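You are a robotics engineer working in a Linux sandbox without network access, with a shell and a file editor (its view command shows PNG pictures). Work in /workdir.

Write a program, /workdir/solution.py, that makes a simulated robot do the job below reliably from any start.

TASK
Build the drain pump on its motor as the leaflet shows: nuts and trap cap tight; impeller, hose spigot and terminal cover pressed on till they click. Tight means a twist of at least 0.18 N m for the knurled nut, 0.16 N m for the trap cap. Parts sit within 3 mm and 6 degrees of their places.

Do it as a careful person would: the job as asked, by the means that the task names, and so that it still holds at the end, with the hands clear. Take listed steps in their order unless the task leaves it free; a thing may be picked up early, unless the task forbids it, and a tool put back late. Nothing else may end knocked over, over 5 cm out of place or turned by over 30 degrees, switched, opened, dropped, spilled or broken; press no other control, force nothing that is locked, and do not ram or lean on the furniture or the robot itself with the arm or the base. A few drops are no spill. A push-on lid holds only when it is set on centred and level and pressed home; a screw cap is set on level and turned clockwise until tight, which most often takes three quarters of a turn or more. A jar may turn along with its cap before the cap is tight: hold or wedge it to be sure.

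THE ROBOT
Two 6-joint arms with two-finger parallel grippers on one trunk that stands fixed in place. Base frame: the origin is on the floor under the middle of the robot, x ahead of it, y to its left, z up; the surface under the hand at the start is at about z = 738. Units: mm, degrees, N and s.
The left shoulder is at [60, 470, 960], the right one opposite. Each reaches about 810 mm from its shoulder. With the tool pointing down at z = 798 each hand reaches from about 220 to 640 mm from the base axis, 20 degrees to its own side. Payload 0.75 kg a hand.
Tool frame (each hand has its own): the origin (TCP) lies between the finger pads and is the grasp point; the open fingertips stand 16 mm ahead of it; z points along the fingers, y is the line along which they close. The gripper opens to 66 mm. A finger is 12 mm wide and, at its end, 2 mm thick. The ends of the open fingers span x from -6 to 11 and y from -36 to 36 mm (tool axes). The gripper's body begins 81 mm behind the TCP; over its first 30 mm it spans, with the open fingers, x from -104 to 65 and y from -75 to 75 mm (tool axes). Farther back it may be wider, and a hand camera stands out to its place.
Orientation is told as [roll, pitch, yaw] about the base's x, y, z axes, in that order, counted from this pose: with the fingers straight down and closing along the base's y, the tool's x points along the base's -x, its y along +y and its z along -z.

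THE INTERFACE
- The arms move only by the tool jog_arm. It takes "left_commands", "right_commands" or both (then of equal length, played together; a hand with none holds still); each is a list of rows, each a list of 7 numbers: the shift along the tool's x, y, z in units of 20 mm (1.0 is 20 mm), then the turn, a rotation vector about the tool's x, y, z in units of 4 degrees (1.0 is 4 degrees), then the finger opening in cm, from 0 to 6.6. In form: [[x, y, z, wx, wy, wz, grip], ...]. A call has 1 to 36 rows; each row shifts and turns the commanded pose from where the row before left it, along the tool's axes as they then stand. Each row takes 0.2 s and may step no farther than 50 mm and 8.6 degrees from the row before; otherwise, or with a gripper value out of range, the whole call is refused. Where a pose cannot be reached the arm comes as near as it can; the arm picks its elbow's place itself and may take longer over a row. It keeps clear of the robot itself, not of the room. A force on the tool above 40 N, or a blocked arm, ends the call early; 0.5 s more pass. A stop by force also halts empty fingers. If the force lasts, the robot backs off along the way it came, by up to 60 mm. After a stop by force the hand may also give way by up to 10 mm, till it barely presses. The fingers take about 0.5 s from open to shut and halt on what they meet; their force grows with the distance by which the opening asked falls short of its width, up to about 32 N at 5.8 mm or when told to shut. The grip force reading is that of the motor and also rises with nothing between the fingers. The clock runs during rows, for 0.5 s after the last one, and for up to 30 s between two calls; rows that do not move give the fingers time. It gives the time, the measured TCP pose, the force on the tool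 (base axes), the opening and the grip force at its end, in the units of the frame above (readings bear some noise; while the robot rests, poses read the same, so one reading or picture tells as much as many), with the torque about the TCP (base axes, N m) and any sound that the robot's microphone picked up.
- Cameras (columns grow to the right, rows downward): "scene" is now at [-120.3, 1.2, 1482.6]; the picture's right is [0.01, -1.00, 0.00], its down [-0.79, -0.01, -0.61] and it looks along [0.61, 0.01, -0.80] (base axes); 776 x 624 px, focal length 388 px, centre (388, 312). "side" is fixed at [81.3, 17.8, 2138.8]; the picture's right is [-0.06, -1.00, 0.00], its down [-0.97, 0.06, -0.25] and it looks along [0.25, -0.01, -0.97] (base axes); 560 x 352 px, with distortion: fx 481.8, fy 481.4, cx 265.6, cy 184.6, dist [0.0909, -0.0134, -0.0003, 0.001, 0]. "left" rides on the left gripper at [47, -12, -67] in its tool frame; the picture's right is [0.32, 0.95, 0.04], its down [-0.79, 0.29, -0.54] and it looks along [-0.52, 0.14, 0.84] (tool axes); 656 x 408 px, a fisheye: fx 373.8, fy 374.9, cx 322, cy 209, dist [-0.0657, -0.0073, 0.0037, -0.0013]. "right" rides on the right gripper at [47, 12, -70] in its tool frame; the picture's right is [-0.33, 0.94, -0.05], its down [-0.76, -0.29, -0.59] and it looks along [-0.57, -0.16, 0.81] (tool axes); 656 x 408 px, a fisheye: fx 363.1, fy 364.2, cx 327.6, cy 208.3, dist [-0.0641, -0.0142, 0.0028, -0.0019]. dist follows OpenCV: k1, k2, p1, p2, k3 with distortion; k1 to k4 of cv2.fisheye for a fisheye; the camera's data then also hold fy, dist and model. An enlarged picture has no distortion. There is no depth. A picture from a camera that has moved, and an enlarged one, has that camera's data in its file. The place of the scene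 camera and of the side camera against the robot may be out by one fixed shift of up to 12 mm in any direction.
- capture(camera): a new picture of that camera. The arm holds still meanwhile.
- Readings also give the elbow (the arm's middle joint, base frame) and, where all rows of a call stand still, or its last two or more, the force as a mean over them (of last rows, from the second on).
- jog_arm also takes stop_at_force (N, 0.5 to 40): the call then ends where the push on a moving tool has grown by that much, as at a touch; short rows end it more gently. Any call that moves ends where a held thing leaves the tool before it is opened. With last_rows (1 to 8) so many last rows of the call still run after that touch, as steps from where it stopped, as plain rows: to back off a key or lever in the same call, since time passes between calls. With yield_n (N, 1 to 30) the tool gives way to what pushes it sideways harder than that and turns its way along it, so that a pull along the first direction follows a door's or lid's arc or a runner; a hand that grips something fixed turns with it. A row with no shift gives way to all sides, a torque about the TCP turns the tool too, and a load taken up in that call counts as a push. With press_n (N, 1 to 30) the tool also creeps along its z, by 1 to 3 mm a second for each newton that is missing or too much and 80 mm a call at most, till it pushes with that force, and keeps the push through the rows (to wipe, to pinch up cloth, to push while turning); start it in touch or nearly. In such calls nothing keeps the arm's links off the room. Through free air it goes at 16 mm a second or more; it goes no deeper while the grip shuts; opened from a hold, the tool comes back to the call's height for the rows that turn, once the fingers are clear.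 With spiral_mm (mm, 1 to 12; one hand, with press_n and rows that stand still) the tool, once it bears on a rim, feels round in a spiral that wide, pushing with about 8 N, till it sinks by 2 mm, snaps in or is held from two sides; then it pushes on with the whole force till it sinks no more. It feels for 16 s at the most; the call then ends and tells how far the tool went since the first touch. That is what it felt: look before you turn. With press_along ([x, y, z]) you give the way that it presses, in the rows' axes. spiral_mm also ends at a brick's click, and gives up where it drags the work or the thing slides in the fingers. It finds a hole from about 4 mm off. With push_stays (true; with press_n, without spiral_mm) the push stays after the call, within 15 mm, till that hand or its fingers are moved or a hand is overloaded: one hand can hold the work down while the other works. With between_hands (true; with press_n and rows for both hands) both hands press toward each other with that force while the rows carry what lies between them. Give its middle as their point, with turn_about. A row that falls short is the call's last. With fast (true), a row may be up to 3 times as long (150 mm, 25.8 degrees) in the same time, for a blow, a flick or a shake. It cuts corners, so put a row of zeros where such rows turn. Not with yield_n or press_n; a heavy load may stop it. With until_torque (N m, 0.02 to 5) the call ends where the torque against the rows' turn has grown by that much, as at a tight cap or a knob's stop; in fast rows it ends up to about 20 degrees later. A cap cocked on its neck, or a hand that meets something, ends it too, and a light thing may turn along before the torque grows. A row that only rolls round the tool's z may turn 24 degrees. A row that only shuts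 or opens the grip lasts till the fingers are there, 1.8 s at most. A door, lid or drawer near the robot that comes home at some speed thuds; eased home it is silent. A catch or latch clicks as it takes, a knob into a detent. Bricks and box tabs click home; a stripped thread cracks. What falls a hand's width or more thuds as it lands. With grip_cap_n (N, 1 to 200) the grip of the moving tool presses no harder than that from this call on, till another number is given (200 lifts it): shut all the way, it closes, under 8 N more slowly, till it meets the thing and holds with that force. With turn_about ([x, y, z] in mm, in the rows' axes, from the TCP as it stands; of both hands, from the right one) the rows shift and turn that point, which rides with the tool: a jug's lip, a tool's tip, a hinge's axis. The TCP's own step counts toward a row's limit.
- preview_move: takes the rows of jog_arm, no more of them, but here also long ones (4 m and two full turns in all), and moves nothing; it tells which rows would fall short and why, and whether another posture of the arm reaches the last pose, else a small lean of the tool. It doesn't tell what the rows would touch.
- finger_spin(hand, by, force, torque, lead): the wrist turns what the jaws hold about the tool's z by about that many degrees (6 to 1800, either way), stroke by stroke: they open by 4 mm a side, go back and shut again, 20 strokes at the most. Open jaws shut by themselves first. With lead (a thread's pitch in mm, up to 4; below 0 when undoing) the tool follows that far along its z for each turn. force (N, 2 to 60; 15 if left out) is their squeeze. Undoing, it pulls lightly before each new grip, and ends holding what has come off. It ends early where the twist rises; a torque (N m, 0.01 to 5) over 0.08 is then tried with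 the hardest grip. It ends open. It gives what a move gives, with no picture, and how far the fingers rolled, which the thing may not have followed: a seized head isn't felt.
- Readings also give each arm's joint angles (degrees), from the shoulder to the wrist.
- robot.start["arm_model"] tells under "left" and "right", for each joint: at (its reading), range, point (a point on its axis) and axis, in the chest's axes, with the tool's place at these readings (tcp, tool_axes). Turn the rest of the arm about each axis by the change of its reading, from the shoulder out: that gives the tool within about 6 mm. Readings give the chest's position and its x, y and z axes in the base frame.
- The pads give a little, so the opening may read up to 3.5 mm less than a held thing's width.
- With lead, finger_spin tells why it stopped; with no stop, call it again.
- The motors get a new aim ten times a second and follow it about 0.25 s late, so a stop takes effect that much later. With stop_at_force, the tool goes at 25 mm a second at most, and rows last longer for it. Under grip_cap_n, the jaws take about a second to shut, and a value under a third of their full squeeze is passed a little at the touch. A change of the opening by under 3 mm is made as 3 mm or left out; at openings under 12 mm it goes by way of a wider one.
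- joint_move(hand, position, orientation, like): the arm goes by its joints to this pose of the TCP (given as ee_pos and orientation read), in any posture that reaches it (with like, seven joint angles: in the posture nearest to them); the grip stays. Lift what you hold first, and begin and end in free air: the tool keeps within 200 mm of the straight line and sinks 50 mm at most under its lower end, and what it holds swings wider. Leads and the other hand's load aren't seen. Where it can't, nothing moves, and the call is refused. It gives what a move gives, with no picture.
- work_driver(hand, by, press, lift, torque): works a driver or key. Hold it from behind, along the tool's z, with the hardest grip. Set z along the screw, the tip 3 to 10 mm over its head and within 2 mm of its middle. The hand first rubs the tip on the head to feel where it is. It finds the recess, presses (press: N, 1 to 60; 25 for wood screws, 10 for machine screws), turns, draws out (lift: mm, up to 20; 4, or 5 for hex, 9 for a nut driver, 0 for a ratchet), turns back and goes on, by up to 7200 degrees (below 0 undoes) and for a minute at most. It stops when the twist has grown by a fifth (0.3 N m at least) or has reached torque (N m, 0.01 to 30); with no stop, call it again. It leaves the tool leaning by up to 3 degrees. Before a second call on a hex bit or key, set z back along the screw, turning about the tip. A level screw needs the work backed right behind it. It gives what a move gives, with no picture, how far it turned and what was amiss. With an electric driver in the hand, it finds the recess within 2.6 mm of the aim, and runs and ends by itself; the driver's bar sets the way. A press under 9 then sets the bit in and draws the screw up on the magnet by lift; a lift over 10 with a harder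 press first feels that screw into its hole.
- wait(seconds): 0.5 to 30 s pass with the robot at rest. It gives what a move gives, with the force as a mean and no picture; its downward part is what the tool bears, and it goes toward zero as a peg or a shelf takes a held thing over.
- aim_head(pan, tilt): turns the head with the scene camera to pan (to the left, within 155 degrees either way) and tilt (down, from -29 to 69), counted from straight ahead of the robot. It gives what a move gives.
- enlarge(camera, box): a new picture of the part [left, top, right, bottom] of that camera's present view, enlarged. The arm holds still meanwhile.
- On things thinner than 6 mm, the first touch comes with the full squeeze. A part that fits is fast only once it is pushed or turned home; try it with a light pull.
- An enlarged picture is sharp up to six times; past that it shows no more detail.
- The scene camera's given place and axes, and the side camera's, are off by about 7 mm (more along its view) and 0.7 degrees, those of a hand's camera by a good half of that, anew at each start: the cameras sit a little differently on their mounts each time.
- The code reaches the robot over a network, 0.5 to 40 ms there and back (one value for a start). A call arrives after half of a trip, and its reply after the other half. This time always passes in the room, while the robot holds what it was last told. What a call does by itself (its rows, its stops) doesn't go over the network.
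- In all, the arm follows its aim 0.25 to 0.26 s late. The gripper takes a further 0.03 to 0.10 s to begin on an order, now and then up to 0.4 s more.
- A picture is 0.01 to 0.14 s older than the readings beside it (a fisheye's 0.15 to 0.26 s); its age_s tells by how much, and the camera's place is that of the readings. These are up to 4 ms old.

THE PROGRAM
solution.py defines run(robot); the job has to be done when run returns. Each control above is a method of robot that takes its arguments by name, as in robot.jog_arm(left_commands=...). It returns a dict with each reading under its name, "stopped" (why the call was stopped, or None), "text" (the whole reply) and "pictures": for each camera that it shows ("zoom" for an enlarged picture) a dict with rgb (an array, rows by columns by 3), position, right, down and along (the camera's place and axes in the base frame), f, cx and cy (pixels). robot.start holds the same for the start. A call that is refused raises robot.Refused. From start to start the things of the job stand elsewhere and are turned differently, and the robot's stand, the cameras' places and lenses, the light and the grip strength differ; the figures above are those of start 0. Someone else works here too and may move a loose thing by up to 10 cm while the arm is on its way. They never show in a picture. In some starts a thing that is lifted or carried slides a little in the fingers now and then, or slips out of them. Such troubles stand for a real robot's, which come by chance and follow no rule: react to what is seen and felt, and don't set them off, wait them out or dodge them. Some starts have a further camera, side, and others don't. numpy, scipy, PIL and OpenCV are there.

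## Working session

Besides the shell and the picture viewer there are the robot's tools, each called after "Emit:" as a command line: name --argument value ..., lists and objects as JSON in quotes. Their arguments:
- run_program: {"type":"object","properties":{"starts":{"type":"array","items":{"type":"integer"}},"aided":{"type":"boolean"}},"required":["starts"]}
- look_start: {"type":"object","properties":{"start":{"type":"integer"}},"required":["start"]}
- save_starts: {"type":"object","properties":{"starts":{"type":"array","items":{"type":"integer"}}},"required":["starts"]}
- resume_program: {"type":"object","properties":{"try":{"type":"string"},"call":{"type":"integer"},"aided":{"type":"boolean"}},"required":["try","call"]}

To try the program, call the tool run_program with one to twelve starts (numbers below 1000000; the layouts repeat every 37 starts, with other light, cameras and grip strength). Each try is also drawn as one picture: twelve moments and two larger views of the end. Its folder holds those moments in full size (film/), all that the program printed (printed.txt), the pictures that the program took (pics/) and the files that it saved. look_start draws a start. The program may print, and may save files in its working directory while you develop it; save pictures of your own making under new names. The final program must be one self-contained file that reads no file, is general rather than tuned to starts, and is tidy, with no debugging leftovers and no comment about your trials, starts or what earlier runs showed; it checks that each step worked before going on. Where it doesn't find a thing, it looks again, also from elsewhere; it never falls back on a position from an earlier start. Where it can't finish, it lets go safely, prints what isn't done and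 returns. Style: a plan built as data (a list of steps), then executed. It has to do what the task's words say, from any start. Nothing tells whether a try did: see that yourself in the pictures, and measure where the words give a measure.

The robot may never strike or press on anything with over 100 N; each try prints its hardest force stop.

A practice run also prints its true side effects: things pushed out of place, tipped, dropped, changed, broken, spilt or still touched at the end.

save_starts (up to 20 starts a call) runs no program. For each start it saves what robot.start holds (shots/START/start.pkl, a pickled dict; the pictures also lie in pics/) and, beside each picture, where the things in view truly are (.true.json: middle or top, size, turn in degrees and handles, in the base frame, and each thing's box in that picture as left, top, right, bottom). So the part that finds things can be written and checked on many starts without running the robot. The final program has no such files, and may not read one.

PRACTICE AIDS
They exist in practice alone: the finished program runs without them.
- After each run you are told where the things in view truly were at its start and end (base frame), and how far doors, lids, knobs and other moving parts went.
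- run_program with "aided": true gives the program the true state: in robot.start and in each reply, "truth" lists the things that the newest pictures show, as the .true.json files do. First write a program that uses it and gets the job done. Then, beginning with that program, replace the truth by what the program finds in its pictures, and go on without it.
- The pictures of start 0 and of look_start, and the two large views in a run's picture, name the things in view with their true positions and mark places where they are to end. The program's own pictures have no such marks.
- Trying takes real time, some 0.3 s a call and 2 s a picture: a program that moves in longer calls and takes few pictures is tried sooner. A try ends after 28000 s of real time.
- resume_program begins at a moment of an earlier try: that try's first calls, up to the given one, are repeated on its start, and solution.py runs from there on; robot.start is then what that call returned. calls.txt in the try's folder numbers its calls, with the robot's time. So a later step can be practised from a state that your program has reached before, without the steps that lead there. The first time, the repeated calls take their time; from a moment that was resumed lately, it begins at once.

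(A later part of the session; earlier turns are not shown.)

```bash
cd /workdir && cat src/d_kin.py src/e_est.py src/f_arm.py src/g_world.py
```

```text
# ---------------------------------------------------------------- arm kinematics

UPPER_ARM, FOREARM, HAND_LENGTH = (59.55, 300.0), 300.0, 199.8
TOOL_AXES = np.array([[0.0, 0, 1], [0, 1, 0], [-1, 0, 0]])
FINGERS_DOWN = np.diag([-1.0, 1, -1])
JOINT_LOW = np.array([-170, -98, 14, -170, -100, -172]) * DEG
JOINT_HIGH = np.array([170, 69.5, 173, 170, 122, 172]) * DEG
JOINT_MARGIN = np.array([8, 2, 8, 8, 8, 6]) * DEG


def forward(q, shoulder, longer=(0, 0, 0)):
    r = rot(Z * q[0]) @ rot(Y * q[1])
    elbow = shoulder + r @ (UPPER_ARM[0], 0, UPPER_ARM[1] + longer[0])
    r = r @ rot(Y * (q[2] - 90 * DEG))
    wrist = elbow + r[:, 0] * (FOREARM + longer[1])
    r = r @ rot(X * q[3]) @ rot(Y * q[4]) @ rot(X * q[5])
    return pose(wrist + r[:, 0] * (HAND_LENGTH + longer[2]), r @ TOOL_AXES)


def inverse(tool, shoulder):
    """Joint angles with the elbow up and the wrist unflipped, or None out of reach."""
    x, y, z = tool[:3, 3] - HAND_LENGTH * tool[:3, 2] - shoulder
    upper, span = math.hypot(*UPPER_ARM), math.sqrt(x * x + y * y + z * z)
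    if not 60 < span < upper + FOREARM:
        return None
    bend, kink = math.acos((span ** 2 - upper ** 2 - FOREARM ** 2) / (2 * upper * FOREARM)), math.atan2(*UPPER_ARM)
    lean = math.atan2(math.hypot(x, y), z) - math.atan2(FOREARM * math.sin(bend), upper + FOREARM * math.cos(bend))
    q = [math.atan2(y, x), lean - kink, bend + kink]
    r = (rot(Z * q[0]) @ rot(Y * (q[1] + q[2] - 90 * DEG))).T @ tool[:3, :3] @ TOOL_AXES.T
    return np.array(q + [math.atan2(r[1, 0], -r[2, 0]), math.acos(np.clip(r[0, 0], -1, 1)), math.atan2(r[0, 1], r[0, 2])])


def jacobian(q, shoulder):
    """Shift (mm) and turn of the tool, in base axes, for a turn of each joint."""
    here = forward(q, shoulder)
    moved = [forward(q + step, shoulder) for step in 1e-5 * np.eye(6)]
    return 1e5 * np.array([np.r_[t[:3, 3] - here[:3, 3], rotvec(t[:3, :3] @ here[:3, :3].T)] for t in moved]).T


# ---------------------------------------------------------------- what is known, and how well

class Belief:
    """One Kalman filter over the errors of arms and cameras and the places of the things."""

    def __init__(self):
        self.state, self.covariance, self.slots = np.zeros(0), np.zeros((0, 0)), {}

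    def __getitem__(self, key):
        return self.state[self.slots[key]]

    def reset(self, key, value, deviation):
        if key not in self.slots:
            self.slots[key] = len(self.state) + np.arange(len(deviation))
            self.state = np.r_[self.state, np.zeros(len(deviation))]
            self.covariance = np.pad(self.covariance, (0, len(deviation)))
        at = self.slots[key]
        self.state[at] = value
        self.covariance[at] = self.covariance[:, at] = 0
        self.loosen(key, deviation)

    def deviation(self, key):
        return np.sqrt(self.covariance.diagonal()[self.slots[key]])

    def loosen(self, key, deviation):
        self.covariance[self.slots[key], self.slots[key]] += np.square(deviation)

    def fade(self, key, share, deviation):
        at = self.slots[key]
        self.state[at] *= share
        self.covariance[at] *= share
        self.covariance[:, at] *= share
        self.loosen(key, np.multiply(deviation, math.sqrt(1 - share ** 2)))

    def _slope(self, predict, keys):
        back, slope = inv(predict()), np.zeros((6, len(self.state)))
        for i in np.concatenate([self.slots[key] for key in keys]):
            self.state[i] += 1e-5
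            slope[:, i] = untwist(back @ predict()) * 1e5
            self.state[i] -= 1e-5
        return slope

    def spread(self, predict, keys):
        """Twists of one standard deviation of a predicted pose."""
        slope = self._slope(predict, keys)
        sizes, axes = np.linalg.eigh(slope @ self.covariance @ slope.T)
        return axes * np.sqrt(np.maximum(sizes, 1e-12))

    def update(self, predict, keys, fit, size, blur=0.16):
        """Takes in the fitted pose of a model of this size that is true to `blur` mm, unless it contradicts the belief."""
        sizes, axes = np.linalg.eigh(fit.information)
        whiten, before = (axes * np.sqrt(np.maximum(sizes, 0))).T, self.state.copy()
        errors = blur * whiten @ np.c_[np.diag([0.5, 0.5, 1.0, *[0.7 / size] * 3]), np.r_[inv(fit.pose)[:3, 3] / size, 0, 0, 0]]
        noise = np.eye(6) + errors @ errors.T
        for _ in range(4):
            slope = whiten @ self._slope(predict, keys)
            miss = whiten @ untwist(inv(predict()) @ fit.pose) + slope @ (self.state - before)
            weight = np.linalg.inv(slope @ self.covariance @ slope.T + noise)
            gain = self.covariance @ slope.T @ weight
            step = before + gain @ miss - self.state
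            self.state += step
            if norm(slope @ step) < 30:
                break
        if miss @ weight @ miss > 45:
            self.state = before
            return False
        keep = np.eye(len(before)) - gain @ slope
        self.covariance = keep @ self.covariance @ keep.T + gain @ noise @ gain.T
        return True


# ---------------------------------------------------------------- one arm

class Trouble(Exception):
    """A move or a check did not come out as it should."""


class Arm:
    """Drives one hand to true poses, allowing for the arm's errors and its joints' friction."""
    # joint zeros, joint gains, sag, link lengths, shoulder shift, shoulder tilt
    ERRORS = np.r_[np.array([1.5, 1.5, 1.5, 3, 2, 2]) * DEG, [0.007] * 6, [0.6 * DEG] * 2, 1.5, 1.5, 1.5, [3.0] * 3, [0.4 * DEG] * 2]
    SLACK = np.r_[[0.35] * 3, [0.08 * DEG] * 3]
    STIFFNESS = np.array([43.0, 125, 160, 12, 42, 9]) * 1000    # N mm per radian
    FRICTION = np.array([0.13, 1.25, 0.52, 0.12, 0.28, 0.2]) * DEG
    SAG = np.array([0, -1.5, -0.45, 0, 0, 0]) * DEG
    WIDE = 66.0

    def __init__(self, robot, belief, side):
        self.robot, self.belief, self.side = robot, belief, side
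        self.sign = 1 if side == "left" else -1
        self.shoulder = np.add(robot.start["chest position"], robot.start["arm_model"][side]["point"][1])
        self.parking = pose((280, 500 * self.sign, 1070), FINGERS_DOWN)
        self.keys = [(side, "errors"), (side, "slack"), (side, "mount")]
        for key, deviation in zip(self.keys, (self.ERRORS, self.SLACK, np.r_[[3.5] * 3, [0.3 * DEG] * 3])):
            belief.reset(key, 0, deviation)
        self.q, self.opening, self.holding, self.sounds, self.trim = None, self.WIDE, 0.0, "", np.zeros((2, 6))
        self.read(robot.start)
        self.aimed(self.q + self.band(self.q).mean(0))
        self.lens = robot.start["pictures"][side]
        self.bracket = inv(forward(self.q, self.shoulder)) @ View(self.lens).told

    def read(self, reply):
        side = self.side
        axes = Rotation.from_euler("xyz", reply[side + "_orientation"], degrees=True).as_matrix() @ FINGERS_DOWN
        q = inverse(pose(reply[side + "_ee_pos"], axes), self.shoulder)
        joints = np.delete(reply[side + "_joint angles"], 2) * DEG * [-self.sign, 1, 1, -self.sign, 1, -self.sign]
        q = joints if q is None or np.abs(q - joints).max() > 0.5 * DEG else q
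        if self.q is not None:
            self.belief.fade(self.keys[1], math.exp(-0.05 - norm(q - self.q) / (25 * DEG)), self.SLACK)
        self.q, self.reply, self.width = q, reply, reply[side + "_width"]
        self.sounds += reply.get("heard") or ""

    def aimed(self, q):
        """Notes the joint angles that the robot is known to aim at."""
        self.aim, self.sent = q, forward(q, self.shoulder)

    def pose(self, q=None):
        """The true pose of the tool at these joint readings."""
        q = self.q if q is None else q
        zeros, gains, sag, longer, shift, tilt = np.split(self.belief[self.keys[0]], [6, 12, 14, 17, 20])
        true = q + zeros + gains * (q - (0, 0.5, 1.2, 0, 1.5, 0))
        true[1:3] += sag * (self.load(q)[1:3] - 1)
        result = turned(forward(true, self.shoulder + shift, longer), (*tilt, 0), self.shoulder)
        return result @ twist(self.belief[self.keys[1]])

    def zeros(self):
        return self.belief[self.keys[0]][:6]

    def mount(self):
        return self.bracket @ twist(self.belief[self.keys[2]])

    def camera(self):
        return self.pose() @ self.mount()

    def joints_for(self, target):
        """The joint readings that put the tool truly at this pose, or None."""
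        aim = shifted(target, -self.belief[self.keys[0]][17:20])
        for _ in range(4):
            q = inverse(aim, self.shoulder)
            if q is None:
                return None
            q = q - self.zeros()
            miss = target @ inv(self.pose(q))
            aim = miss @ aim
            if norm(apply(miss, target[:3, 3]) - target[:3, 3]) < 0.02:
                break
        return q if (q > JOINT_LOW).all() and (q < JOINT_HIGH).all() else None

    def raised(self, tool, height):
        """This pose at no less than that height, drawn in if it would be out of reach."""
        tool = shifted(tool, Z * max(0.0, height - tool[2, 3]))
        wrist = tool[:3, 3] - HAND_LENGTH * tool[:3, 2] - self.shoulder
        return shifted(tool, -toward(heading(wrist)) * max(0.0, norm(wrist[:2]) - math.sqrt(596 ** 2 - wrist[2] ** 2)))

    @staticmethod
    def load(q):
        """Weight borne by each joint, as a share of that with the arm well out."""
        forearm = math.sin(q[1] + q[2])
        return np.array([1, 0.75 * math.sin(q[1] + 0.2) + 0.46 * forearm, forearm, 1, 1, 1])

    def band(self, q):
        """How far the command leads each joint when it turns down and when it turns up."""
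        load = self.load(q)
        return self.trim + self.SAG * load + np.outer((-1, 1), self.FRICTION * (0.42 + 0.58 * load))

    def strain(self, q, force):
        """The joints' deflection under a force at the fingertips."""
        wrench = np.r_[force, np.cross(16 * self.pose(q)[:3, 2], force)]
        return jacobian(q + self.zeros(), self.shoulder).T @ wrench / self.STIFFNESS

    def call(self, rows, **options):
        rows = [[*map(float, row / np.repeat([20, 4], 3)), self.opening / 10] for row in rows]
        self.read(self.robot.jog_arm(**{self.side + "_commands": rows}, **options))
        if self.reply["stopped"]:
            self.aimed(self.q)
            raise Trouble(f"the {self.side} arm was {self.reply['stopped']}")

    def home(self):
        """Goes to the parking place by its joints, after which the commanded pose is known exactly."""
        self.read(self.robot.joint_move(hand=self.side, position=self.parking[:3, 3].tolist(), orientation=[0, 0, 0]))
        self.aimed(inverse(self.parking, self.shoulder))

    def torque(self):
        """The torque that resists a clockwise roll."""
        return -float(self.reply[self.side + "_torque"] @ forward(self.q, self.shoulder)[:3, 2])

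    def grip(self, opening, squeeze=200):
        self.opening = float(np.clip(opening, 0, self.WIDE))
        self.call(np.zeros((2, 6)), grip_cap_n=squeeze)

    def command(self, aims):
        """Sends joint commands as rows. The robot takes rows to 0.1 mm and 0.01 degrees, so each
        row makes up for the rounding of the one before."""
        rows, aims = [], list(aims)
        while aims:
            way, step = aims[0] - self.aim, untwist(inv(self.sent) @ forward(aims[0], self.shoulder))
            count = max(norm(step[:3]) / 46, norm(step[3:]) / (8.2 * DEG), np.abs(way).max() / (12 * DEG))
            if not way[:5].any():
                step[:5], count = 0, abs(way[5]) / (23 * DEG)
            if count > 1:
                aims[:1] = [self.aim + way * share for share in np.linspace(0, 1, int(count) + 2)[1:]]
                continue
            rows.append(np.r_[step[:3].round(1), (step[3:] / DEG).round(2)])
            self.aim, self.sent = aims.pop(0), self.sent @ twist(rows[-1] * np.repeat([1, DEG], 3))
            if len(rows) == 36 or not aims:
                self.call(rows)
                rows = []

    def roll(self, by):
        """Turns the last joint alone by so many degrees."""
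        self.command([self.aim + (0, 0, 0, 0, 0, by * DEG)])

    def follow(self, path, push=None):
        """Leads the joints along a path of readings; push (N) builds up along it."""
        aims, at, lead = [], self.q, np.clip(self.aim - self.q, *self.band(self.q))
        for i, q in enumerate(path):
            low, high = self.band(q)
            moving = np.abs(q - at) > 0.05 * DEG
            lead = np.where(moving, np.where(q > at, high, low), lead)
            at = np.where(moving, q, at)
            aims.append(q + lead)
            if push is not None:
                strain = self.strain(q, np.broadcast_to(push, (len(path), 3))[i])
                aims[-1] = q + strain + np.where(moving, lead, np.clip(lead + 2 * strain, low, high))
        self.command(aims)

    def line(self, start, target, step=40.0):
        """Joint readings along the straight way between two true poses."""
        shift, turn = target[:3, 3] - start[:3, 3], rotvec(target[:3, :3] @ start[:3, :3].T)
        count = int(max(norm(shift) / step, norm(turn) / (7 * DEG))) + 1
        path = [self.joints_for(pose(start[:3, 3] + share * shift, rot(share * turn) @ start[:3, :3]))
                for share in np.arange(1, count + 1) / count]
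        if any(q is None for q in path):
            raise Trouble("the way is out of reach")
        return path

    def move(self, target, step=15.0, push=None):
        self.follow(self.line(self.pose(), target, step), push)

    def lift(self, by, step=10.0):
        self.move(self.raised(self.pose(), self.pose()[2, 3] + by), step)

    def press(self, force):
        self.follow([self.q] * 2, -force * Z)

    def relax(self):
        """Takes the push out of the joints without moving them."""
        slack = self.q + self.band(self.q).mean(0)
        self.command([(self.aim + slack) / 2, slack])

    def settle(self, target, within, point=PINCH):
        """Backs off upward and comes in again until a point of the tool rests over its place.
        The joints stick and slip, so every approach ends a little differently."""
        back = np.array([-0.35, -0.7, -0.9, 1.0, 1.6, -1.2]) * DEG
        q = self.line(target, target)[0]
        for attempt in range(9):
            miss = apply(self.pose(), point) - apply(target, point)
            if norm(miss * (1, 1, 0.35)) < within * (1 + 0.12 * attempt) and norm(rotvec(inv(target) @ self.pose())) < 1.2 * within * DEG:
                break
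            self.follow([q + back * share for share in (1, 1, 0.6, 0.3, 0.1, 0)])
            gap = np.clip(q - self.q, -DEG, DEG)
            self.trim[(back < 0) * 1, range(6)] += gap * np.where(np.abs(gap) > 0.3 * np.abs(back), 0.6, 0.3)
            self.trim = np.clip(self.trim, -0.7 * DEG, 0.7 * DEG)
        log("  settle", attempt, miss, self.trim[(back < 0) * 1, range(6)] / DEG)  # dev

    def look(self, point, half_angle):
        """An enlarged picture round a point, with the fingers masked out."""
        self.read(self.robot.wait(seconds=0.5))
        x, y, z = apply(inv(self.camera()), point)
        bent = math.atan2(math.hypot(x, y), z) / max(math.hypot(x, y), 1e-6) * self.lens["f"]
        rows, columns = self.lens["rgb"].shape[:2]
        half = half_angle * DEG * self.lens["f"]
        u, v = np.clip(self.lens["cx"] + bent * x, half, columns - half), np.clip(self.lens["cy"] + bent * y, 20, rows - 20)
        box = [int(u - half), int(v - 20), int(u + half), int(v + 20)]
        view = View(self.robot.enlarge(camera=self.side, box=box)["pictures"]["zoom"])
        outlines = [[(8.8, -0.5, 16.6), (-1.9, -0.5, 16.6), (8.8, 3.2, 16.6), (-28, 7, -56), (18, 22, -26), (10, 7, -50), (0, 30, -50)],
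                    [(19, 7, -22), (22, 40, -20), (26, 7, -36), (28, 40, -36), (0, 7, -56), (0, 60, -50)]]
        for side, outline in itertools.product((-1, 1), outlines):
            corners = apply(inv(self.mount()), [(x, side * (self.width / 2 + y), z) for x, y, z in outline])
            cv2.fillConvexPoly(view.free, cv2.convexHull(view.project(corners).clip(-9000, 9000).astype(np.int32)), 0)
        return view


# ---------------------------------------------------------------- the things on the bench

class Thing:
    """A part that rides on the table, on a hand or on the motor. `step` is the one that fitted it,
    `origin` holds the poses of tool and part when it was last taken from the table."""
    step = origin = None

    def __init__(self, kind, bench):
        self.kind, self.bench, self.parent, self.anchor = kind, bench, None, None

    @property
    def keys(self):
        return [self] + self.parent.keys

    @property
    def model(self):
        return SQUEEZED.get(self.kind.model, self.kind.model) if isinstance(self.parent, Arm) else self.kind.model

    @property
    def loose(self):
        return self.parent is self.bench and self is not self.bench.motor

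    def put(self, parent, where, shifts, turns):
        """Notes a new pose, unsure by so many mm and degrees in the parent's axes."""
        self.parent, self.anchor = parent, inv(parent.pose()) @ where
        self.bench.belief.reset(self, 0, np.zeros(6))
        self.loosen(shifts, turns)

    def loosen(self, shifts, turns):
        self.bench.belief.loosen(self, np.r_[np.broadcast_to(shifts, 3), np.broadcast_to(turns, 3) * DEG])

    def pose(self):
        step = self.bench.belief[self]
        return self.parent.pose() @ pose(self.anchor[:3, 3] + step[:3], rot(step[3:]) @ self.anchor[:3, :3])

    def middle(self):
        return apply(self.pose(), Z * self.kind.model.height * self.bench.scale / 2)

    def cloud(self, where=None):
        return apply(self.pose() if where is None else where, self.kind.model.cloud * self.bench.scale)


class Bench:
    """The table and all that is known to stand on it."""
    keys = ["bench"]

    def __init__(self, belief):
        self.motor = Thing(KINDS["motor"], self)
        self.belief, self.things, self.fallen = belief, [self.motor], []
        self.clutter, self.ground = np.zeros((0, 3)), np.zeros((0, 2))
        belief.reset("bench", [1.0, 738.0], [0.05, 7.0])

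    @property
    def scale(self):
        return self.belief["bench"][0]

    @property
    def top(self):
        return self.belief["bench"][1]

    @property
    def doubt(self):
        """How unsure the size of a thing in a picture is, as a share."""
        return self.belief.deviation("bench")[0] + 0.01

    def pose(self):
        return pose(Z * self.top)

    def missing(self, kind):
        return (len(STUDS) if kind.model is NUT else 1) - sum(thing.kind is kind for thing in self.things)

    def nominal(self, where):
        return pose(where[:3, 3] / self.scale, where[:3, :3])

    def rest(self, thing, where, shift, turn):
        thing.put(self, where, (shift, shift, 0.15), (0.1, 0.1, turn))

    def obstacles(self, *but):
        """Points on everything that a hand has to keep clear of."""
        stand = [(181, y, z) for y in range(-650, 651, 10) for z in (780, 805, 835)]
        return np.vstack([stand, self.clutter] + [thing.cloud() for thing in self.things if thing not in but])

    def see(self, eye, view, thing, least=0.33):
        """Fits a thing's model to a picture and learns from it; False if it is not there."""
        def predict():
            return self.nominal(inv(eye.camera()) @ thing.pose())

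        keys, camera, model = list(dict.fromkeys(eye.keys + thing.keys + self.keys)), inv(eye.camera()), thing.model
        sight = unit(apply(camera, thing.middle()))
        others = [(other.kind.model, self.nominal(camera @ other.pose())) for other in self.things if other is not thing
                  and norm(np.cross(sight, apply(camera, other.middle()))) < model.radius + other.kind.model.radius + 35]
        before = predict()  # dev
        fit = view.find(model, predict(), 1.3 * self.belief.spread(predict, keys), others)
        fit = view.refine(model, fit.pose, spread_about(pose(Z * model.height / 2), 2.0, 1.5), others, widths=(2.0, 1.1))
        seen = fit.support > least and fit.count > 25 and self.belief.update(predict, keys, fit, max(model.radius, model.height / 3), 0.8 if thing.kind.model in (GASKET, SEAL) else 0.16)
        show(view, thing, fit, others, seen, before)  # dev
        return seen
```

```bash
cd /workdir && cat src/g_xfind.py src/h_plan.py
```

```text
# ---------------------------------------------------------------- finding things

class Head:
    """The scene camera."""
    keys = ["head"]

    def __init__(self, robot, belief):
        self.robot, self.belief, self.told = robot, belief, None
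        belief.reset("head", 0, np.r_[8, 8, 11, [0.7 * DEG] * 3])

    def camera(self):
        return self.told @ twist(self.belief["head"])

    def look(self):
        """One picture of the whole table, put together from enlarged ones."""
        self.robot.aim_head(pan=0, tilt=53)
        self.robot.wait(seconds=0.5)
        picture = self.robot.capture(camera="scene")["pictures"]["scene"]
        whole = View(picture)
        self.told, (width, height) = whole.told, whole.size // 3 + 3
        bottom = int(min(whole.project(apply(inv(whole.told), (170, 0, 738)))[1], whole.size[1]))
        boxes = [[int(left), int(top), int(left + width), int(top + height)] for left in np.linspace(0, whole.size[0] - width, 3)
                 for top in (max(bottom - 1.5 * height, 0), bottom - height)]
        return stitched(picture, boxes[0][1], bottom, [self.robot.enlarge(camera="scene", box=box)["pictures"]["zoom"] for box in boxes])


def stitched(picture, top, bottom, tiles):
    """Those rows of the picture at three times its size, with the tiles laid over it."""
    result = dict(picture, f=3 * picture["f"], cx=3 * picture["cx"], cy=3 * (picture["cy"] - top),
                  rgb=cv2.resize(picture["rgb"][top:bottom], None, fx=3, fy=3))
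    for tile in tiles:
        k = result["f"] / tile["f"]
        move = [[k, 0, result["cx"] - 0.5 - k * (tile["cx"] - 0.5)], [0, k, result["cy"] - 0.5 - k * (tile["cy"] - 0.5)]]
        cv2.warpAffine(tile["rgb"], np.array(move), result["rgb"].shape[1::-1], result["rgb"], borderMode=cv2.BORDER_TRANSPARENT)
    return View(result)


class Chart:
    """A picture's colours laid out on the table's plane, a cell to a millimetre."""
    CORNER, SIZE, FARTHEST = np.array([150, -780]), (780, 1560), 860

    def __init__(self, bench, view, camera):
        self.bench, self.view, self.camera, self.eye = bench, view, camera, camera[:3, 3]
        cells = np.dstack([*np.indices(self.SIZE, np.float32) + self.CORNER[:, None, None], np.full(self.SIZE, bench.top)]).astype(np.float32)
        seen = cv2.transform(cells, inv(camera)[:3])
        pixels = view.project(seen).astype(np.float32)
        clear = (cv2.remap(view.free, pixels, None, cv2.INTER_NEAREST) > 0) & (seen[..., 2] < 2.2 * (self.eye[2] - bench.top))
        clear &= cells[..., 0] + (self.eye[0] - cells[..., 0]) * (835 - bench.top) / (self.eye[2] - bench.top) > 178
        r, g, b = np.log(cv2.GaussianBlur(cv2.remap(view.rgb, pixels, None, cv2.INTER_LINEAR).astype(np.float32), (0, 0), 0.8) + 8).transpose(2, 0, 1)
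        redness, warmth, light = r - g, (r + g) / 2 - b, np.maximum(r, g)
        middle = clear & (warmth > 0.15) & (np.abs(cells[..., 0] - 470) < 230) & (np.abs(cells[..., 1]) < 600)
        middle[0, 0] = True
        red, warm = np.median(redness[middle]), np.median(warmth[middle])
        plain = (middle & (np.abs(redness - red) < 0.12) & (np.abs(warmth - warm) < 0.2)).astype(np.float32)
        self.light = light - (cv2.blur(light * plain, (201, 201)) + 0.01 * np.median(light[middle])) / (cv2.blur(plain, (201, 201)) + 0.01)
        self.colours = np.select(
            [~clear, (b - r > 0.5) & (b - g > 0.22), (redness < -0.27) & (g - b > 0.12), redness > max(0.5, red + 0.27),
             (self.light < -0.75) & (warmth < 0.75 * warm) | (self.light < -1.3), warmth < 0.55 * warm, (warmth > warm + 0.45) & (self.light > -0.6)],
            [UNSEEN, BLUE, GREEN, RED, BLACK, PALE, YELLOW], WOOD).astype(np.uint8)
        self.wood = self.colours == WOOD
        wide = cv2.morphologyEx(np.uint8(self.colours == BLACK), cv2.MORPH_OPEN, np.ones((1, 161)))
        self.colours[wide > 0] = UNSEEN
        _, patches = cv2.connectedComponents(cv2.morphologyEx(np.uint8(self.wood), cv2.MORPH_OPEN, np.ones((41, 41))))
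        boards = np.uint8(np.isin(patches, np.unique(patches[middle])) & (patches > 0))
        self.table = cv2.fillConvexPoly(boards, cv2.convexHull(cv2.findNonZero(boards)), 1) if boards.any() else boards

    def cell(self, points):
        """The cells in front of which these points appear."""
        rays = points - self.eye
        return np.round(self.eye[:2] + rays[..., :2] * (self.bench.top - self.eye[2]) / rays[..., 2:] - self.CORNER).astype(np.int32)

    def cover(self, thing):
        outline = cv2.convexHull(self.cell(thing.cloud())[:, ::-1].copy())
        self.colours[(cv2.dilate(cv2.fillConvexPoly(0 * self.colours, outline, 1), np.ones((5, 5))) > 0) & ~self.wood] = UNSEEN

    def shows(self, points):
        """The share of these points that are in open view."""
        cells = np.clip(self.cell(points), 0, np.subtract(self.SIZE, 1))
        return np.mean(self.colours[tuple(cells.T)] != UNSEEN)

    def blobs(self, kind, count):
        """The cells that look most like the middle of such a thing, with wood all round it."""
        size = int(1.3 * kind.model.radius + 0.35 * kind.model.height)
        if kind.paint == [WOOD]:
            slope = np.hypot(cv2.Sobel(self.light, -1, 1, 0), cv2.Sobel(self.light, -1, 0, 1))
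            inner = np.clip(slope - np.percentile(slope[self.wood], 97), 0, 0.3) * 10 * cv2.erode(np.uint8(self.wood), np.ones((15, 15)))
        else:
            inner = np.isin(self.colours, kind.paint[:1] + [colour for colour, *_ in kind.paint[1:]])
            widest = 261 if kind.model is MOTOR else min(int(1.5 * size) + 20 | 1, 115)
            inner = inner * cv2.morphologyEx(np.uint8(~self.wood), cv2.MORPH_TOPHAT, np.ones((widest, widest)))
        inner = inner * self.table
        inner[self.FARTHEST - self.CORNER[0]:] = 0
        mass = cv2.blur(cv2.blur(np.float32(inner), (size, size)), (size, size))
        _, _, boxes, middles = cv2.connectedComponentsWithStats(cv2.dilate(np.uint8(inner > 0), np.ones((5, 5))))
        cells = [*np.argwhere((mass > 0.04) & (mass >= cv2.dilate(mass, np.ones((size // 2 | 1,) * 2)))),
                 *middles[(boxes[:, 2:4].max(1) > 0.6 * size) & (boxes[:, 2:4].max(1) < 2.6 * size), ::-1].astype(int)]
        merit, found = mass * cv2.blur(np.float32(self.wood | (self.colours == UNSEEN)), (2 * size + 50,) * 2) ** 2, []
        for cell in sorted(cells, key=lambda cell: -merit[tuple(cell)]):
            if merit[tuple(cell)] > 0.012 and all(norm(cell - other) > size / 3 for other in found):
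                found.append(cell)
        return found[:count]

    def placed(self, kind, cell, axes):
        """The pose with these axes in which the thing rests on the table and appears at that cell."""
        middle = axes[:, 2] * kind.model.height * self.bench.scale / 2
        height = middle[2] - (kind.model.cloud @ axes[2]).min(initial=0) * self.bench.scale
        ray = np.r_[cell + self.CORNER, self.bench.top] - self.eye
        return pose(self.eye + ray * (1 + height / ray[2]) - middle, axes)

    def match(self, kind, cell, axes, riders):
        """Slides the thing's painted outline round a cell. Gives the best likeness and the pose there."""
        size = math.hypot(kind.model.radius, kind.model.height / 2)
        step = int(size / 42) + 1
        half, play = int((1.25 * size + 9) / step), int((12 + 0.35 * size) / step)
        grid = (np.indices((2 * half + 1,) * 2).reshape(2, -1).T - half) * step + cell + self.CORNER
        where = self.placed(kind, cell, axes)
        nearest, paint = np.full(len(grid), np.inf), np.full(len(grid), WOOD)
        for part, offset in [(kind, np.eye(4))] + riders:
            eye, points = (apply(inv(where @ offset), p) / self.bench.scale for p in (self.eye, np.c_[grid, 0 * paint + self.bench.top]))
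            share = part.model.first_hit(eye, points)
            hit = np.flatnonzero(share < nearest)
            nearest[hit], paint[hit] = share[hit], part.paint[0]
            for colour, normal, beyond in part.paint[1:]:
                paint[hit[(eye + share[hit, None] * (points[hit] - eye)) @ normal > beyond]] = colour
        paint = paint.reshape(2 * half + 1, -1)
        rim = np.abs(cv2.distanceTransform(np.uint8(paint == WOOD), cv2.DIST_L2, 3) - 3.5) < 2.1
        rows, columns = (np.clip(at + step * np.arange(-half - play, half + play + 1), 0, most - 1) for at, most in zip(cell, self.SIZE))
        patch = self.colours[np.ix_(rows, columns)]
        layers = [(np.select([patch == WOOD, patch == UNSEEN], [0, -0.1], -0.8), rim / rim.sum())]
        layers += [(np.select([patch == WOOD, patch == UNSEEN, patch == colour], [0, 0.55, 1], 0.45), (paint == colour) / (paint != WOOD).sum())
                   for colour in np.unique(paint)[1:]]
        _, best, _, at = cv2.minMaxLoc(sum(cv2.matchTemplate(np.float32(seen), np.float32(shape), cv2.TM_CCORR) for seen, shape in layers))
        return best, self.placed(kind, cell + step * (np.array(at[::-1]) - play), axes)

    def sighting(self, kind, cell, riders=()):
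        """The likeness and the pose of such a thing near that cell, by its colours and then by its edges."""
        guesses = []
        for rank, (tip, spin) in enumerate(kind.postures):
            full = 360 if tip % 180 else kind.period or 1
            turns = [rot(Z * yaw * DEG) @ rot(Y * tip * DEG) @ rot(Z * spin * DEG) for yaw in range(0, full, 15)]
            if kind.paint == [WOOD]:
                guesses += [(0.6, self.placed(kind, cell, axes), rank, 11) for axes in turns[:12]]
            else:
                guesses += [(*guess, rank, 2.5) for guess in sorted((self.match(kind, cell, axes, list(riders)) for axes in turns), key=lambda guess: -guess[0])[:3]]
        least, results = max(0.5, max(guess[0] for guess in guesses) - 0.12), [(-math.inf, 0.0, None)]
        for likeness, where, rank, shift in guesses:
            if likeness > least:
                spread = spread_about(pose(Z * kind.model.height / 2, where[:3, :3].T), (shift, shift, 0), (0, 0, 6))
                start = self.bench.nominal(inv(self.camera) @ where)
                fit = self.view.find(kind.model, start, np.c_[spread, np.r_[inv(start)[:3, 3] * self.bench.doubt, 0, 0, 0]])
                found = self.camera @ fit.pose
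                where = self.placed(kind, self.cell(apply(found, Z * kind.model.height / 2)), found[:3, :3])
                results.append((likeness + (fit.support - 0.3) * (fit.count / 150) ** 0.4 - (0.02 if kind in self.bench.fallen else 0.15) * bool(rank), likeness + fit.support, where))
        return max(results, key=lambda result: result[0])[1:]

    def clutter(self):
        """Points on the fronts of the large things that stand on the table and are no part of the job."""
        wood = cv2.morphologyEx(np.uint8(self.wood), cv2.MORPH_OPEN, np.ones((25, 25)))
        table = cv2.erode(self.table, np.ones((81, 81)), borderValue=0)
        bulk = cv2.morphologyEx(np.uint8(~self.wood & (self.colours != UNSEEN)), cv2.MORPH_CLOSE, np.ones((9, 9)))
        bulk = cv2.morphologyEx(bulk, cv2.MORPH_OPEN, np.ones((25, 25))) & (cv2.blur(np.float32(self.colours == BLACK), (61, 61)) < 0.35)
        points = [np.zeros((0, 3))]
        for cell in np.argwhere((bulk & table)[::12, ::12]) * 12:
            foot = cell + self.CORNER
            way, far = unit(foot - self.eye[:2]), norm(foot - self.eye[:2])
            ray = tuple(np.clip(cell + np.outer(np.arange(-30, 620, 10), way), 0, np.subtract(self.SIZE, 1)).astype(int).T)
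            if foot[0] > 480 and abs(foot[1]) < 660 and not bulk[ray][:3].all():
                length = 10 * np.argmax(np.r_[(wood & table)[ray][3:], 1])
                points.append([(*foot, z) for z in self.bench.top + np.arange(0, (self.eye[2] - self.bench.top) * length / (far + length) + 9, 18)])
        return np.vstack(points)

    def ground(self):
        """A grid of places that lie well inside the table's edges."""
        cells = np.argwhere(cv2.erode(self.table, np.ones((61, 61)), borderValue=0)[::12, ::12]) * 12.0
        # The floor in front of the table may have its colour, but is darker.
        light, columns = cv2.blur(self.light, (9, 9)), np.arange(230, 1330, 8)
        steps = (np.clip(light[12:] - light[:-12], 0, 0.35) - 0.15) * (self.colours[12:] == WOOD)
        for slope in np.linspace(-0.2, 0.2, 81):
            rows = np.clip(np.arange(20, 260, 2)[:, None] + slope * (columns - 780), 0, None).astype(int)
            for row in 26 + 2 * np.flatnonzero(steps[rows, columns].sum(1) > 7):
                cells = cells[cells[:, 0] > row + slope * (cells[:, 1] - 780) + 36]
        return cells + self.CORNER


def take_stock(bench, eye, view, ruled_out=()):
    """Checks the known things against a picture, forgets those that are gone and looks for all that are missing."""
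    chart, motor = Chart(bench, view, eye.camera()), bench.motor
    if motor.parent:
        motor.loosen((2, 2, 0), (0, 0, 1))
    if not motor.parent or chart.shows(motor.cloud()) > 0.75 and not bench.see(eye, view, motor, 0.4):
        riders = [(thing.kind, inv(motor.pose()) @ thing.pose()) for thing in bench.things if thing.parent is motor]
        score, where = max([(0, None)] + [chart.sighting(motor.kind, cell, riders) for cell in chart.blobs(motor.kind, 3)], key=lambda found: found[0])
        if score > 1.1:
            bench.rest(motor, where, 30, 5)
        if score <= 1.1 or not bench.see(eye, view, motor):
            raise Trouble("the motor is not in sight")
        chart = Chart(bench, view, eye.camera())
    for thing in sorted(bench.things, key=lambda thing: (thing.loose, -thing.kind.model.radius)):
        if thing.loose and chart.shows(thing.cloud()) > 0.75 and not bench.see(eye, view, thing, 0.4):
            bench.things.remove(thing)
        else:
            chart.cover(thing)
    for least in (1.4, 1.12):
        sightings = [(*chart.sighting(kind, cell), kind) for kind in KINDS.values() if bench.missing(kind)
                     for cell in chart.blobs(kind, (2 if least > 1.3 else 7) + 2 * bench.missing(kind))]
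        for score, where, kind in sorted(sightings, key=lambda found: -found[0]):
            if score > least and bench.missing(kind) and chart.shows(apply(where, kind.model.cloud)) > (0.3 if score > 1.45 else 0.7) \
                    and not any(other is kind and norm(place - where[:3, 3]) < 30 for other, place in ruled_out):
                thing = Thing(kind, bench)
                bench.things.append(thing)
                bench.rest(thing, where, 25, 6)
                bench.see(eye, view, thing)
                chart.cover(thing)
                log("found", kind.name, score, thing.middle(), tilt(where))  # dev
    return chart


# ---------------------------------------------------------------- choosing holds and ways

Hold = namedtuple("Hold", "arm lean yaw grip")
Pull = namedtuple("Pull", "cost hold post stage goal swept in_the_way")
YAWS = range(0, 360, 15)
UPRIGHT_REACH, POST_GRIP = 562, Grip(69, 13.8)
LEANS = (0, 15, 28, 34, 40, 46, 52)
CARRY_LEANS = (*LEANS, 62, 75, 90, 105, 118, 128, 134, 140, 146, 160, 180, -40, -90, -140)


class Planner:
    def __init__(self, bench, arms):
        self.bench, self.arms = bench, arms

    def grasp(self, hold):
        """The tool's pose in the frame of the part that it holds."""
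        axes = rot(X * hold.grip.cant * DEG) @ rot(-Y * hold.lean * DEG) @ FINGERS_DOWN
        pinch = pose(Z * ((hold.grip.height - 6) * self.bench.scale + 6), axes)
        return upright((0, 0, 0), hold.yaw * DEG) @ pinch @ pose(-PINCH - hold.grip.ahead * X)

    def width(self, kind, hold):
        return self.bench.scale * (36 if kind.model is COVER and 45 < hold.yaw % 180 < 135 else hold.grip.width)

    def effort(self, arm, tool, opening, obstacles):
        """How awkward this pose is for the arm; infinite where it is out of reach or blocked."""
        wrist = tool[:3, 3] - HAND_LENGTH * tool[:3, 2] - arm.shoulder
        span = max(norm(wrist), norm(wrist + 30 * Z))
        if tool[2, 2] > -0.5 or abs(tool[2, 1]) > 0.55 or not 150 < span < 594:
            return math.inf
        q = inverse(tool, arm.shoulder) - arm.zeros()
        if (q < JOINT_LOW + JOINT_MARGIN).any() or (q > JOINT_HIGH - JOINT_MARGIN).any() or q[4] < 15 * DEG or abs(q[3]) > 110 * DEG:
            return math.inf
        room = min(hand_room(apply(inv(tool), obstacles), opening), apply(tool, HAND_CORNERS)[:, 2].min() - self.bench.top)
        if room < 1.5 or apply(tool, 14 * Z)[2] - abs(tool[2, 1]) * opening / 2 < self.bench.top + 1:
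            return math.inf
        return 30 / room + max(0, span - 560) / 25 + (q[5] / 2) ** 4 + 3 * (1 + tool[2, 2]) + 6 * abs(tool[2, 1]) + 0.15 / q[4] ** 2

    def holds(self, kind, where, grip, leans, obstacles, yaws=None):
        """All ways of holding a part at this pose, with their efforts."""
        obstacles = obstacles[np.hypot(*(obstacles - where[:3, 3])[:, :2].T) < 260]
        yaws = yaws or (YAWS[::6] if kind.model is COVER else YAWS)
        options = {}
        arms = [arm for arm in self.arms if norm((where[:3, 3] - arm.shoulder)[:2]) < 790]
        leans = [lean for lean in leans if abs(abs(lean) - tilt(where)) < 60]
        for arm, lean, yaw in itertools.product(arms, leans, yaws):
            hold = Hold(arm, lean, yaw, grip)
            effort = self.effort(arm, where @ self.grasp(hold), min(self.width(kind, hold) + 8, Arm.WIDE), obstacles)
            if effort < math.inf:
                options[hold] = effort
        return options

    @staticmethod
    def matches(first, second, period=0):
        """(effort, hold, hold) for the best way of going from each first hold to a second one."""
        def key(hold):
            return hold._replace(yaw=hold.yaw % period if period else 0)

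        best = {key(hold): hold for hold in sorted(second, key=second.get, reverse=True)}
        return [(effort + second[best[key(hold)]], hold, best[key(hold)]) for hold, effort in first.items() if key(hold) in best]

    def spots(self, thing, obstacles):
        """Free places on the table: the roomiest in each zone of the arms' reach, and many more."""
        grid = self.bench.ground[(np.abs(self.bench.ground - (425, 0)) < (175, 500)).all(1)]
        room = cKDTree(obstacles[:, :2]).query(grid)[0] - max(thing.kind.model.radius, 22) * self.bench.scale
        for other in self.bench.things:
            if other is not thing:
                outline = cv2.convexHull(other.cloud()[:, :2].astype(np.float32))
                near = np.flatnonzero(np.hypot(*(grid - other.middle()[:2]).T) < other.kind.model.radius)
                room[[i for i in near if cv2.pointPolygonTest(outline, tuple(grid[i]), False) > 0]] = 0
        merit = np.minimum(room, 60) - 0.03 * np.hypot(*(grid - thing.middle()[:2]).T)
        far = [np.hypot(*(grid - arm.shoulder[:2]).T) for arm in self.arms]
        found = {}
        for (own, other), (near, reach) in itertools.product((far, far[::-1]), [(560, 560), (560, 650), (560, 700), (650, 650), (470, 2000)]):
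            fits = np.flatnonzero((own < near) & (own > 330) & (other < reach) & (room > 14))
            if len(fits):
                found[fits[merit[fits].argmax()]] = True
        more = []
        for i in np.argsort(np.maximum(*far) - 4 * np.minimum(room, 35)):
            if room[i] > 8 and len(more) < 45 and np.hypot(*(grid[more] - grid[i]).T).min(initial=99) > 40:
                more.append(i)
        return grid[list(found)], grid[more]

    def resting(self, thing, spot, axes):
        where = pose((*spot, 0), axes) @ pose(-Z * thing.kind.model.height / 2)
        return shifted(where, Z * (self.bench.top - thing.cloud(where)[:, 2].min()))

    def carry_holds(self, kind, where, obstacles):
        """All ways of holding a part at this pose to move it over the table."""
        holds = self.holds(kind, where, kind.waist, CARRY_LEANS, obstacles)
        if kind.model is COVER:
            askew = self.holds(kind, where, kind.waist, LEANS, obstacles, [*YAWS[1::6], *YAWS[5::6]])
            holds.update({hold: effort + 4.5 for hold, effort in askew.items()})
        if abs(tilt(where) - 90) < 10 and kind.model.height < 55 and not kind.model.lines:
            for cant in (-90, 90):
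                ends = self.holds(kind, where, kind.waist._replace(height=kind.model.height / 2, width=kind.model.height, cant=cant), (0,), obstacles)
                holds.update({hold: effort + 6 for hold, effort in ends.items()})
        return holds

    def first_hop(self, thing, remaining, keep_out=None):
        """The first of the fewest moves over the table after which the part stands well.
        remaining(pose) is the effort left from such a pose. Gives the hold, and the pose and hold to set it down."""
        kind, obstacles = thing.kind, self.bench.obstacles(thing)
        picks, period = self.carry_holds(kind, thing.pose(), obstacles), kind.period
        best, more = self.spots(thing, obstacles if keep_out is None else np.vstack([obstacles, keep_out]))
        standing = [rot(Z * yaw * DEG) for yaw in range(0, period or 1, 30)]
        lying = [rot(Z * yaw * DEG) @ rot(Y * 90 * DEG) for yaw in (45, 135, 225, 315) if tilt(thing.pose()) > 20]
        stops, efforts = [], []
        for spots, postures in ((best, standing), (more, standing), (best, lying)) if picks else ():
            for spot, axes in itertools.product(spots, postures):
                where = self.resting(thing, spot, axes)
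                stops.append((where, {hold: effort for hold, effort in self.carry_holds(kind, where, obstacles).items() if effort < 8}))
                efforts.append(remaining(where) if tilt(axes) < 20 or keep_out is not None else math.inf)
            for _ in range(3):
                onward = {}
                for (where, holds), rest in zip(stops, efforts):
                    for hold, effort in holds.items():
                        if effort + rest < onward.get(hold, (math.inf,))[0]:
                            onward[hold] = effort + rest, where
                totals = {hold: effort for hold, (effort, _) in onward.items()}
                efforts = [min([rest] + [8 + match[0] for match in self.matches(holds, totals, period)]) for (_, holds), rest in zip(stops, efforts)]
            ways = self.matches(picks, totals, period)
            if ways:
                _, pick, place = min(ways, key=lambda way: way[0])
                return pick, onward[place][1], place
        raise Trouble(f"no way to move the {kind.name}")

    def shortfall(self, where, sites):
        """How far the worst of these sites lies beyond an upright hand's reach, with the motor at this pose."""
        def distance(arm, site):
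            out = (apply(where, np.array([*site, 0]) * self.bench.scale) - arm.shoulder)[:2]
            # The axis keeps well inside, which leaves room to pass parts between the hands.
            # The wrist cannot turn its camera straight outward, so the hand leans out over a cover on the far side.
            return norm(out) + 62 * (site == AXIS or site == TERMINALS and unit(out) @ where[:2, 1] < -0.91)

        return max(min(distance(arm, site) for arm in self.arms) for site in set(sites)) - UPRIGHT_REACH

    def pull(self, sites):
        """The best way to draw the motor by a post toward a shoulder until these sites are within reach."""
        bench, motor, pulls = self.bench, self.bench.motor, []
        loose = [thing for thing in bench.things if thing.loose]
        fixed = bench.obstacles(*[thing for thing in loose if thing.kind.waist])
        plate = np.array(list(itertools.product(np.linspace(-75, 75, 11), np.linspace(-105, 80, 13), [0]))) * bench.scale
        for arm, stud in itertools.product(self.arms, STUDS):
            post, poses = pose(np.array([*stud, 0]) * bench.scale), [motor.pose()]
            foot = (poses[0] @ post)[:3, 3]
            way = unit((arm.shoulder - foot) * (1, 1, 0))
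            while len(poses) < 34 and self.shortfall(poses[-1], sites) > -8:
                balance = apply(poses[-1], -20 * Y)
                poses.append(shifted(turned(poses[-1], np.cross((poses[-1] @ post)[:3, 3] - balance, way) * 8e-4, balance), 10 * way))
            holds = self.holds(motor.kind, poses[0] @ post, POST_GRIP, LEANS, fixed[np.hypot(*(fixed - foot)[:, :2].T) > 8.5])
            efforts, stages = {}, {}
            for hold in (hold for hold in holds if hold.arm is arm and (foot - poses[0][:3, 3]) @ way > -10):
                # The post creeps out of fingers that close across the pull, so these draw it a short way only.
                tool = poses[0] @ post @ self.grasp(hold)
                across = abs(np.cross(way, tool[:3, 1])[2])
                stages[hold] = [shifted(tool, 10 * i * way) for i in range(min(len(poses), 16 if across < 0.55 else 7))]
                efforts[hold] = holds[hold] + 15 * across ** 2 + self.effort(arm, stages[hold][-1], 22, bench.obstacles(*bench.things))
            if min(efforts.values(), default=math.inf) < math.inf:
                hold, swept = min(efforts, key=efforts.get), np.vstack([apply(where, plate) for where in poses[::-2]])
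                room = {thing: cKDTree(swept[:, :2]).query(thing.cloud()[:, :2])[0] for thing in loose}
                hands = [inv(tool) for tool in stages[hold][::-2]]
                ahead = [thing for thing in loose if (thing.middle() - motor.middle()) @ way > 0]
                in_the_way = [thing for thing in ahead if thing.kind.waist
                              and min(room[thing].min() - 18, *(hand_room(apply(hand, thing.cloud()), 40) - 10 for hand in hands)) < 0]
                rubbing = sum(np.mean(room[thing] < 12) ** 0.5 for thing in ahead if not thing.kind.waist)
                cost = (10 * len(poses) + 4 * efforts[hold] + 2 * norm(rotvec(inv(poses[0]) @ poses[-1])) / DEG
                        + sum(20 + 1.2 * thing.kind.model.radius for thing in in_the_way) + 1500 * rubbing)
                pulls.append(Pull(cost, hold, post, poses[len(stages[hold]) - 1], poses[-1], swept, in_the_way))
        if not pulls:
            raise Trouble("the motor is out of reach")
        return min(pulls, key=lambda pull: pull.cost)

    def way(self, arm, target, load=None):
        """Joint readings up, across at a clear height and down to the target."""
        start, obstacles = arm.pose(), self.bench.obstacles(load)
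        tree = cKDTree(obstacles)
        carried = apply(inv(start), load.cloud()[::3]) if load else np.array([PINCH])
        for height in self.bench.top + np.arange(70, 400, 30):
            up, over = arm.raised(start, height), arm.raised(target, height)
            rise, first, fall = arm.line(start, up), arm.line(over, over)[0], arm.line(over, target, 25.0)
            count = int(max(norm((over - up)[:3, 3]) / 36, np.abs(first - rise[-1]).max() / (7 * DEG))) + 1
            across = [rise[-1] + (first - rise[-1]) * i / count for i in range(count + 1)]
            if all(hand_room(apply(inv(tool), obstacles), arm.WIDE) > 24 and tree.query(apply(tool, carried), distance_upper_bound=26)[0].min() > 26
                   and apply(tool, carried)[:, 2].min() > self.bench.top + 35 for tool in map(arm.pose, across)):
                break
        return rise + across + fall
```

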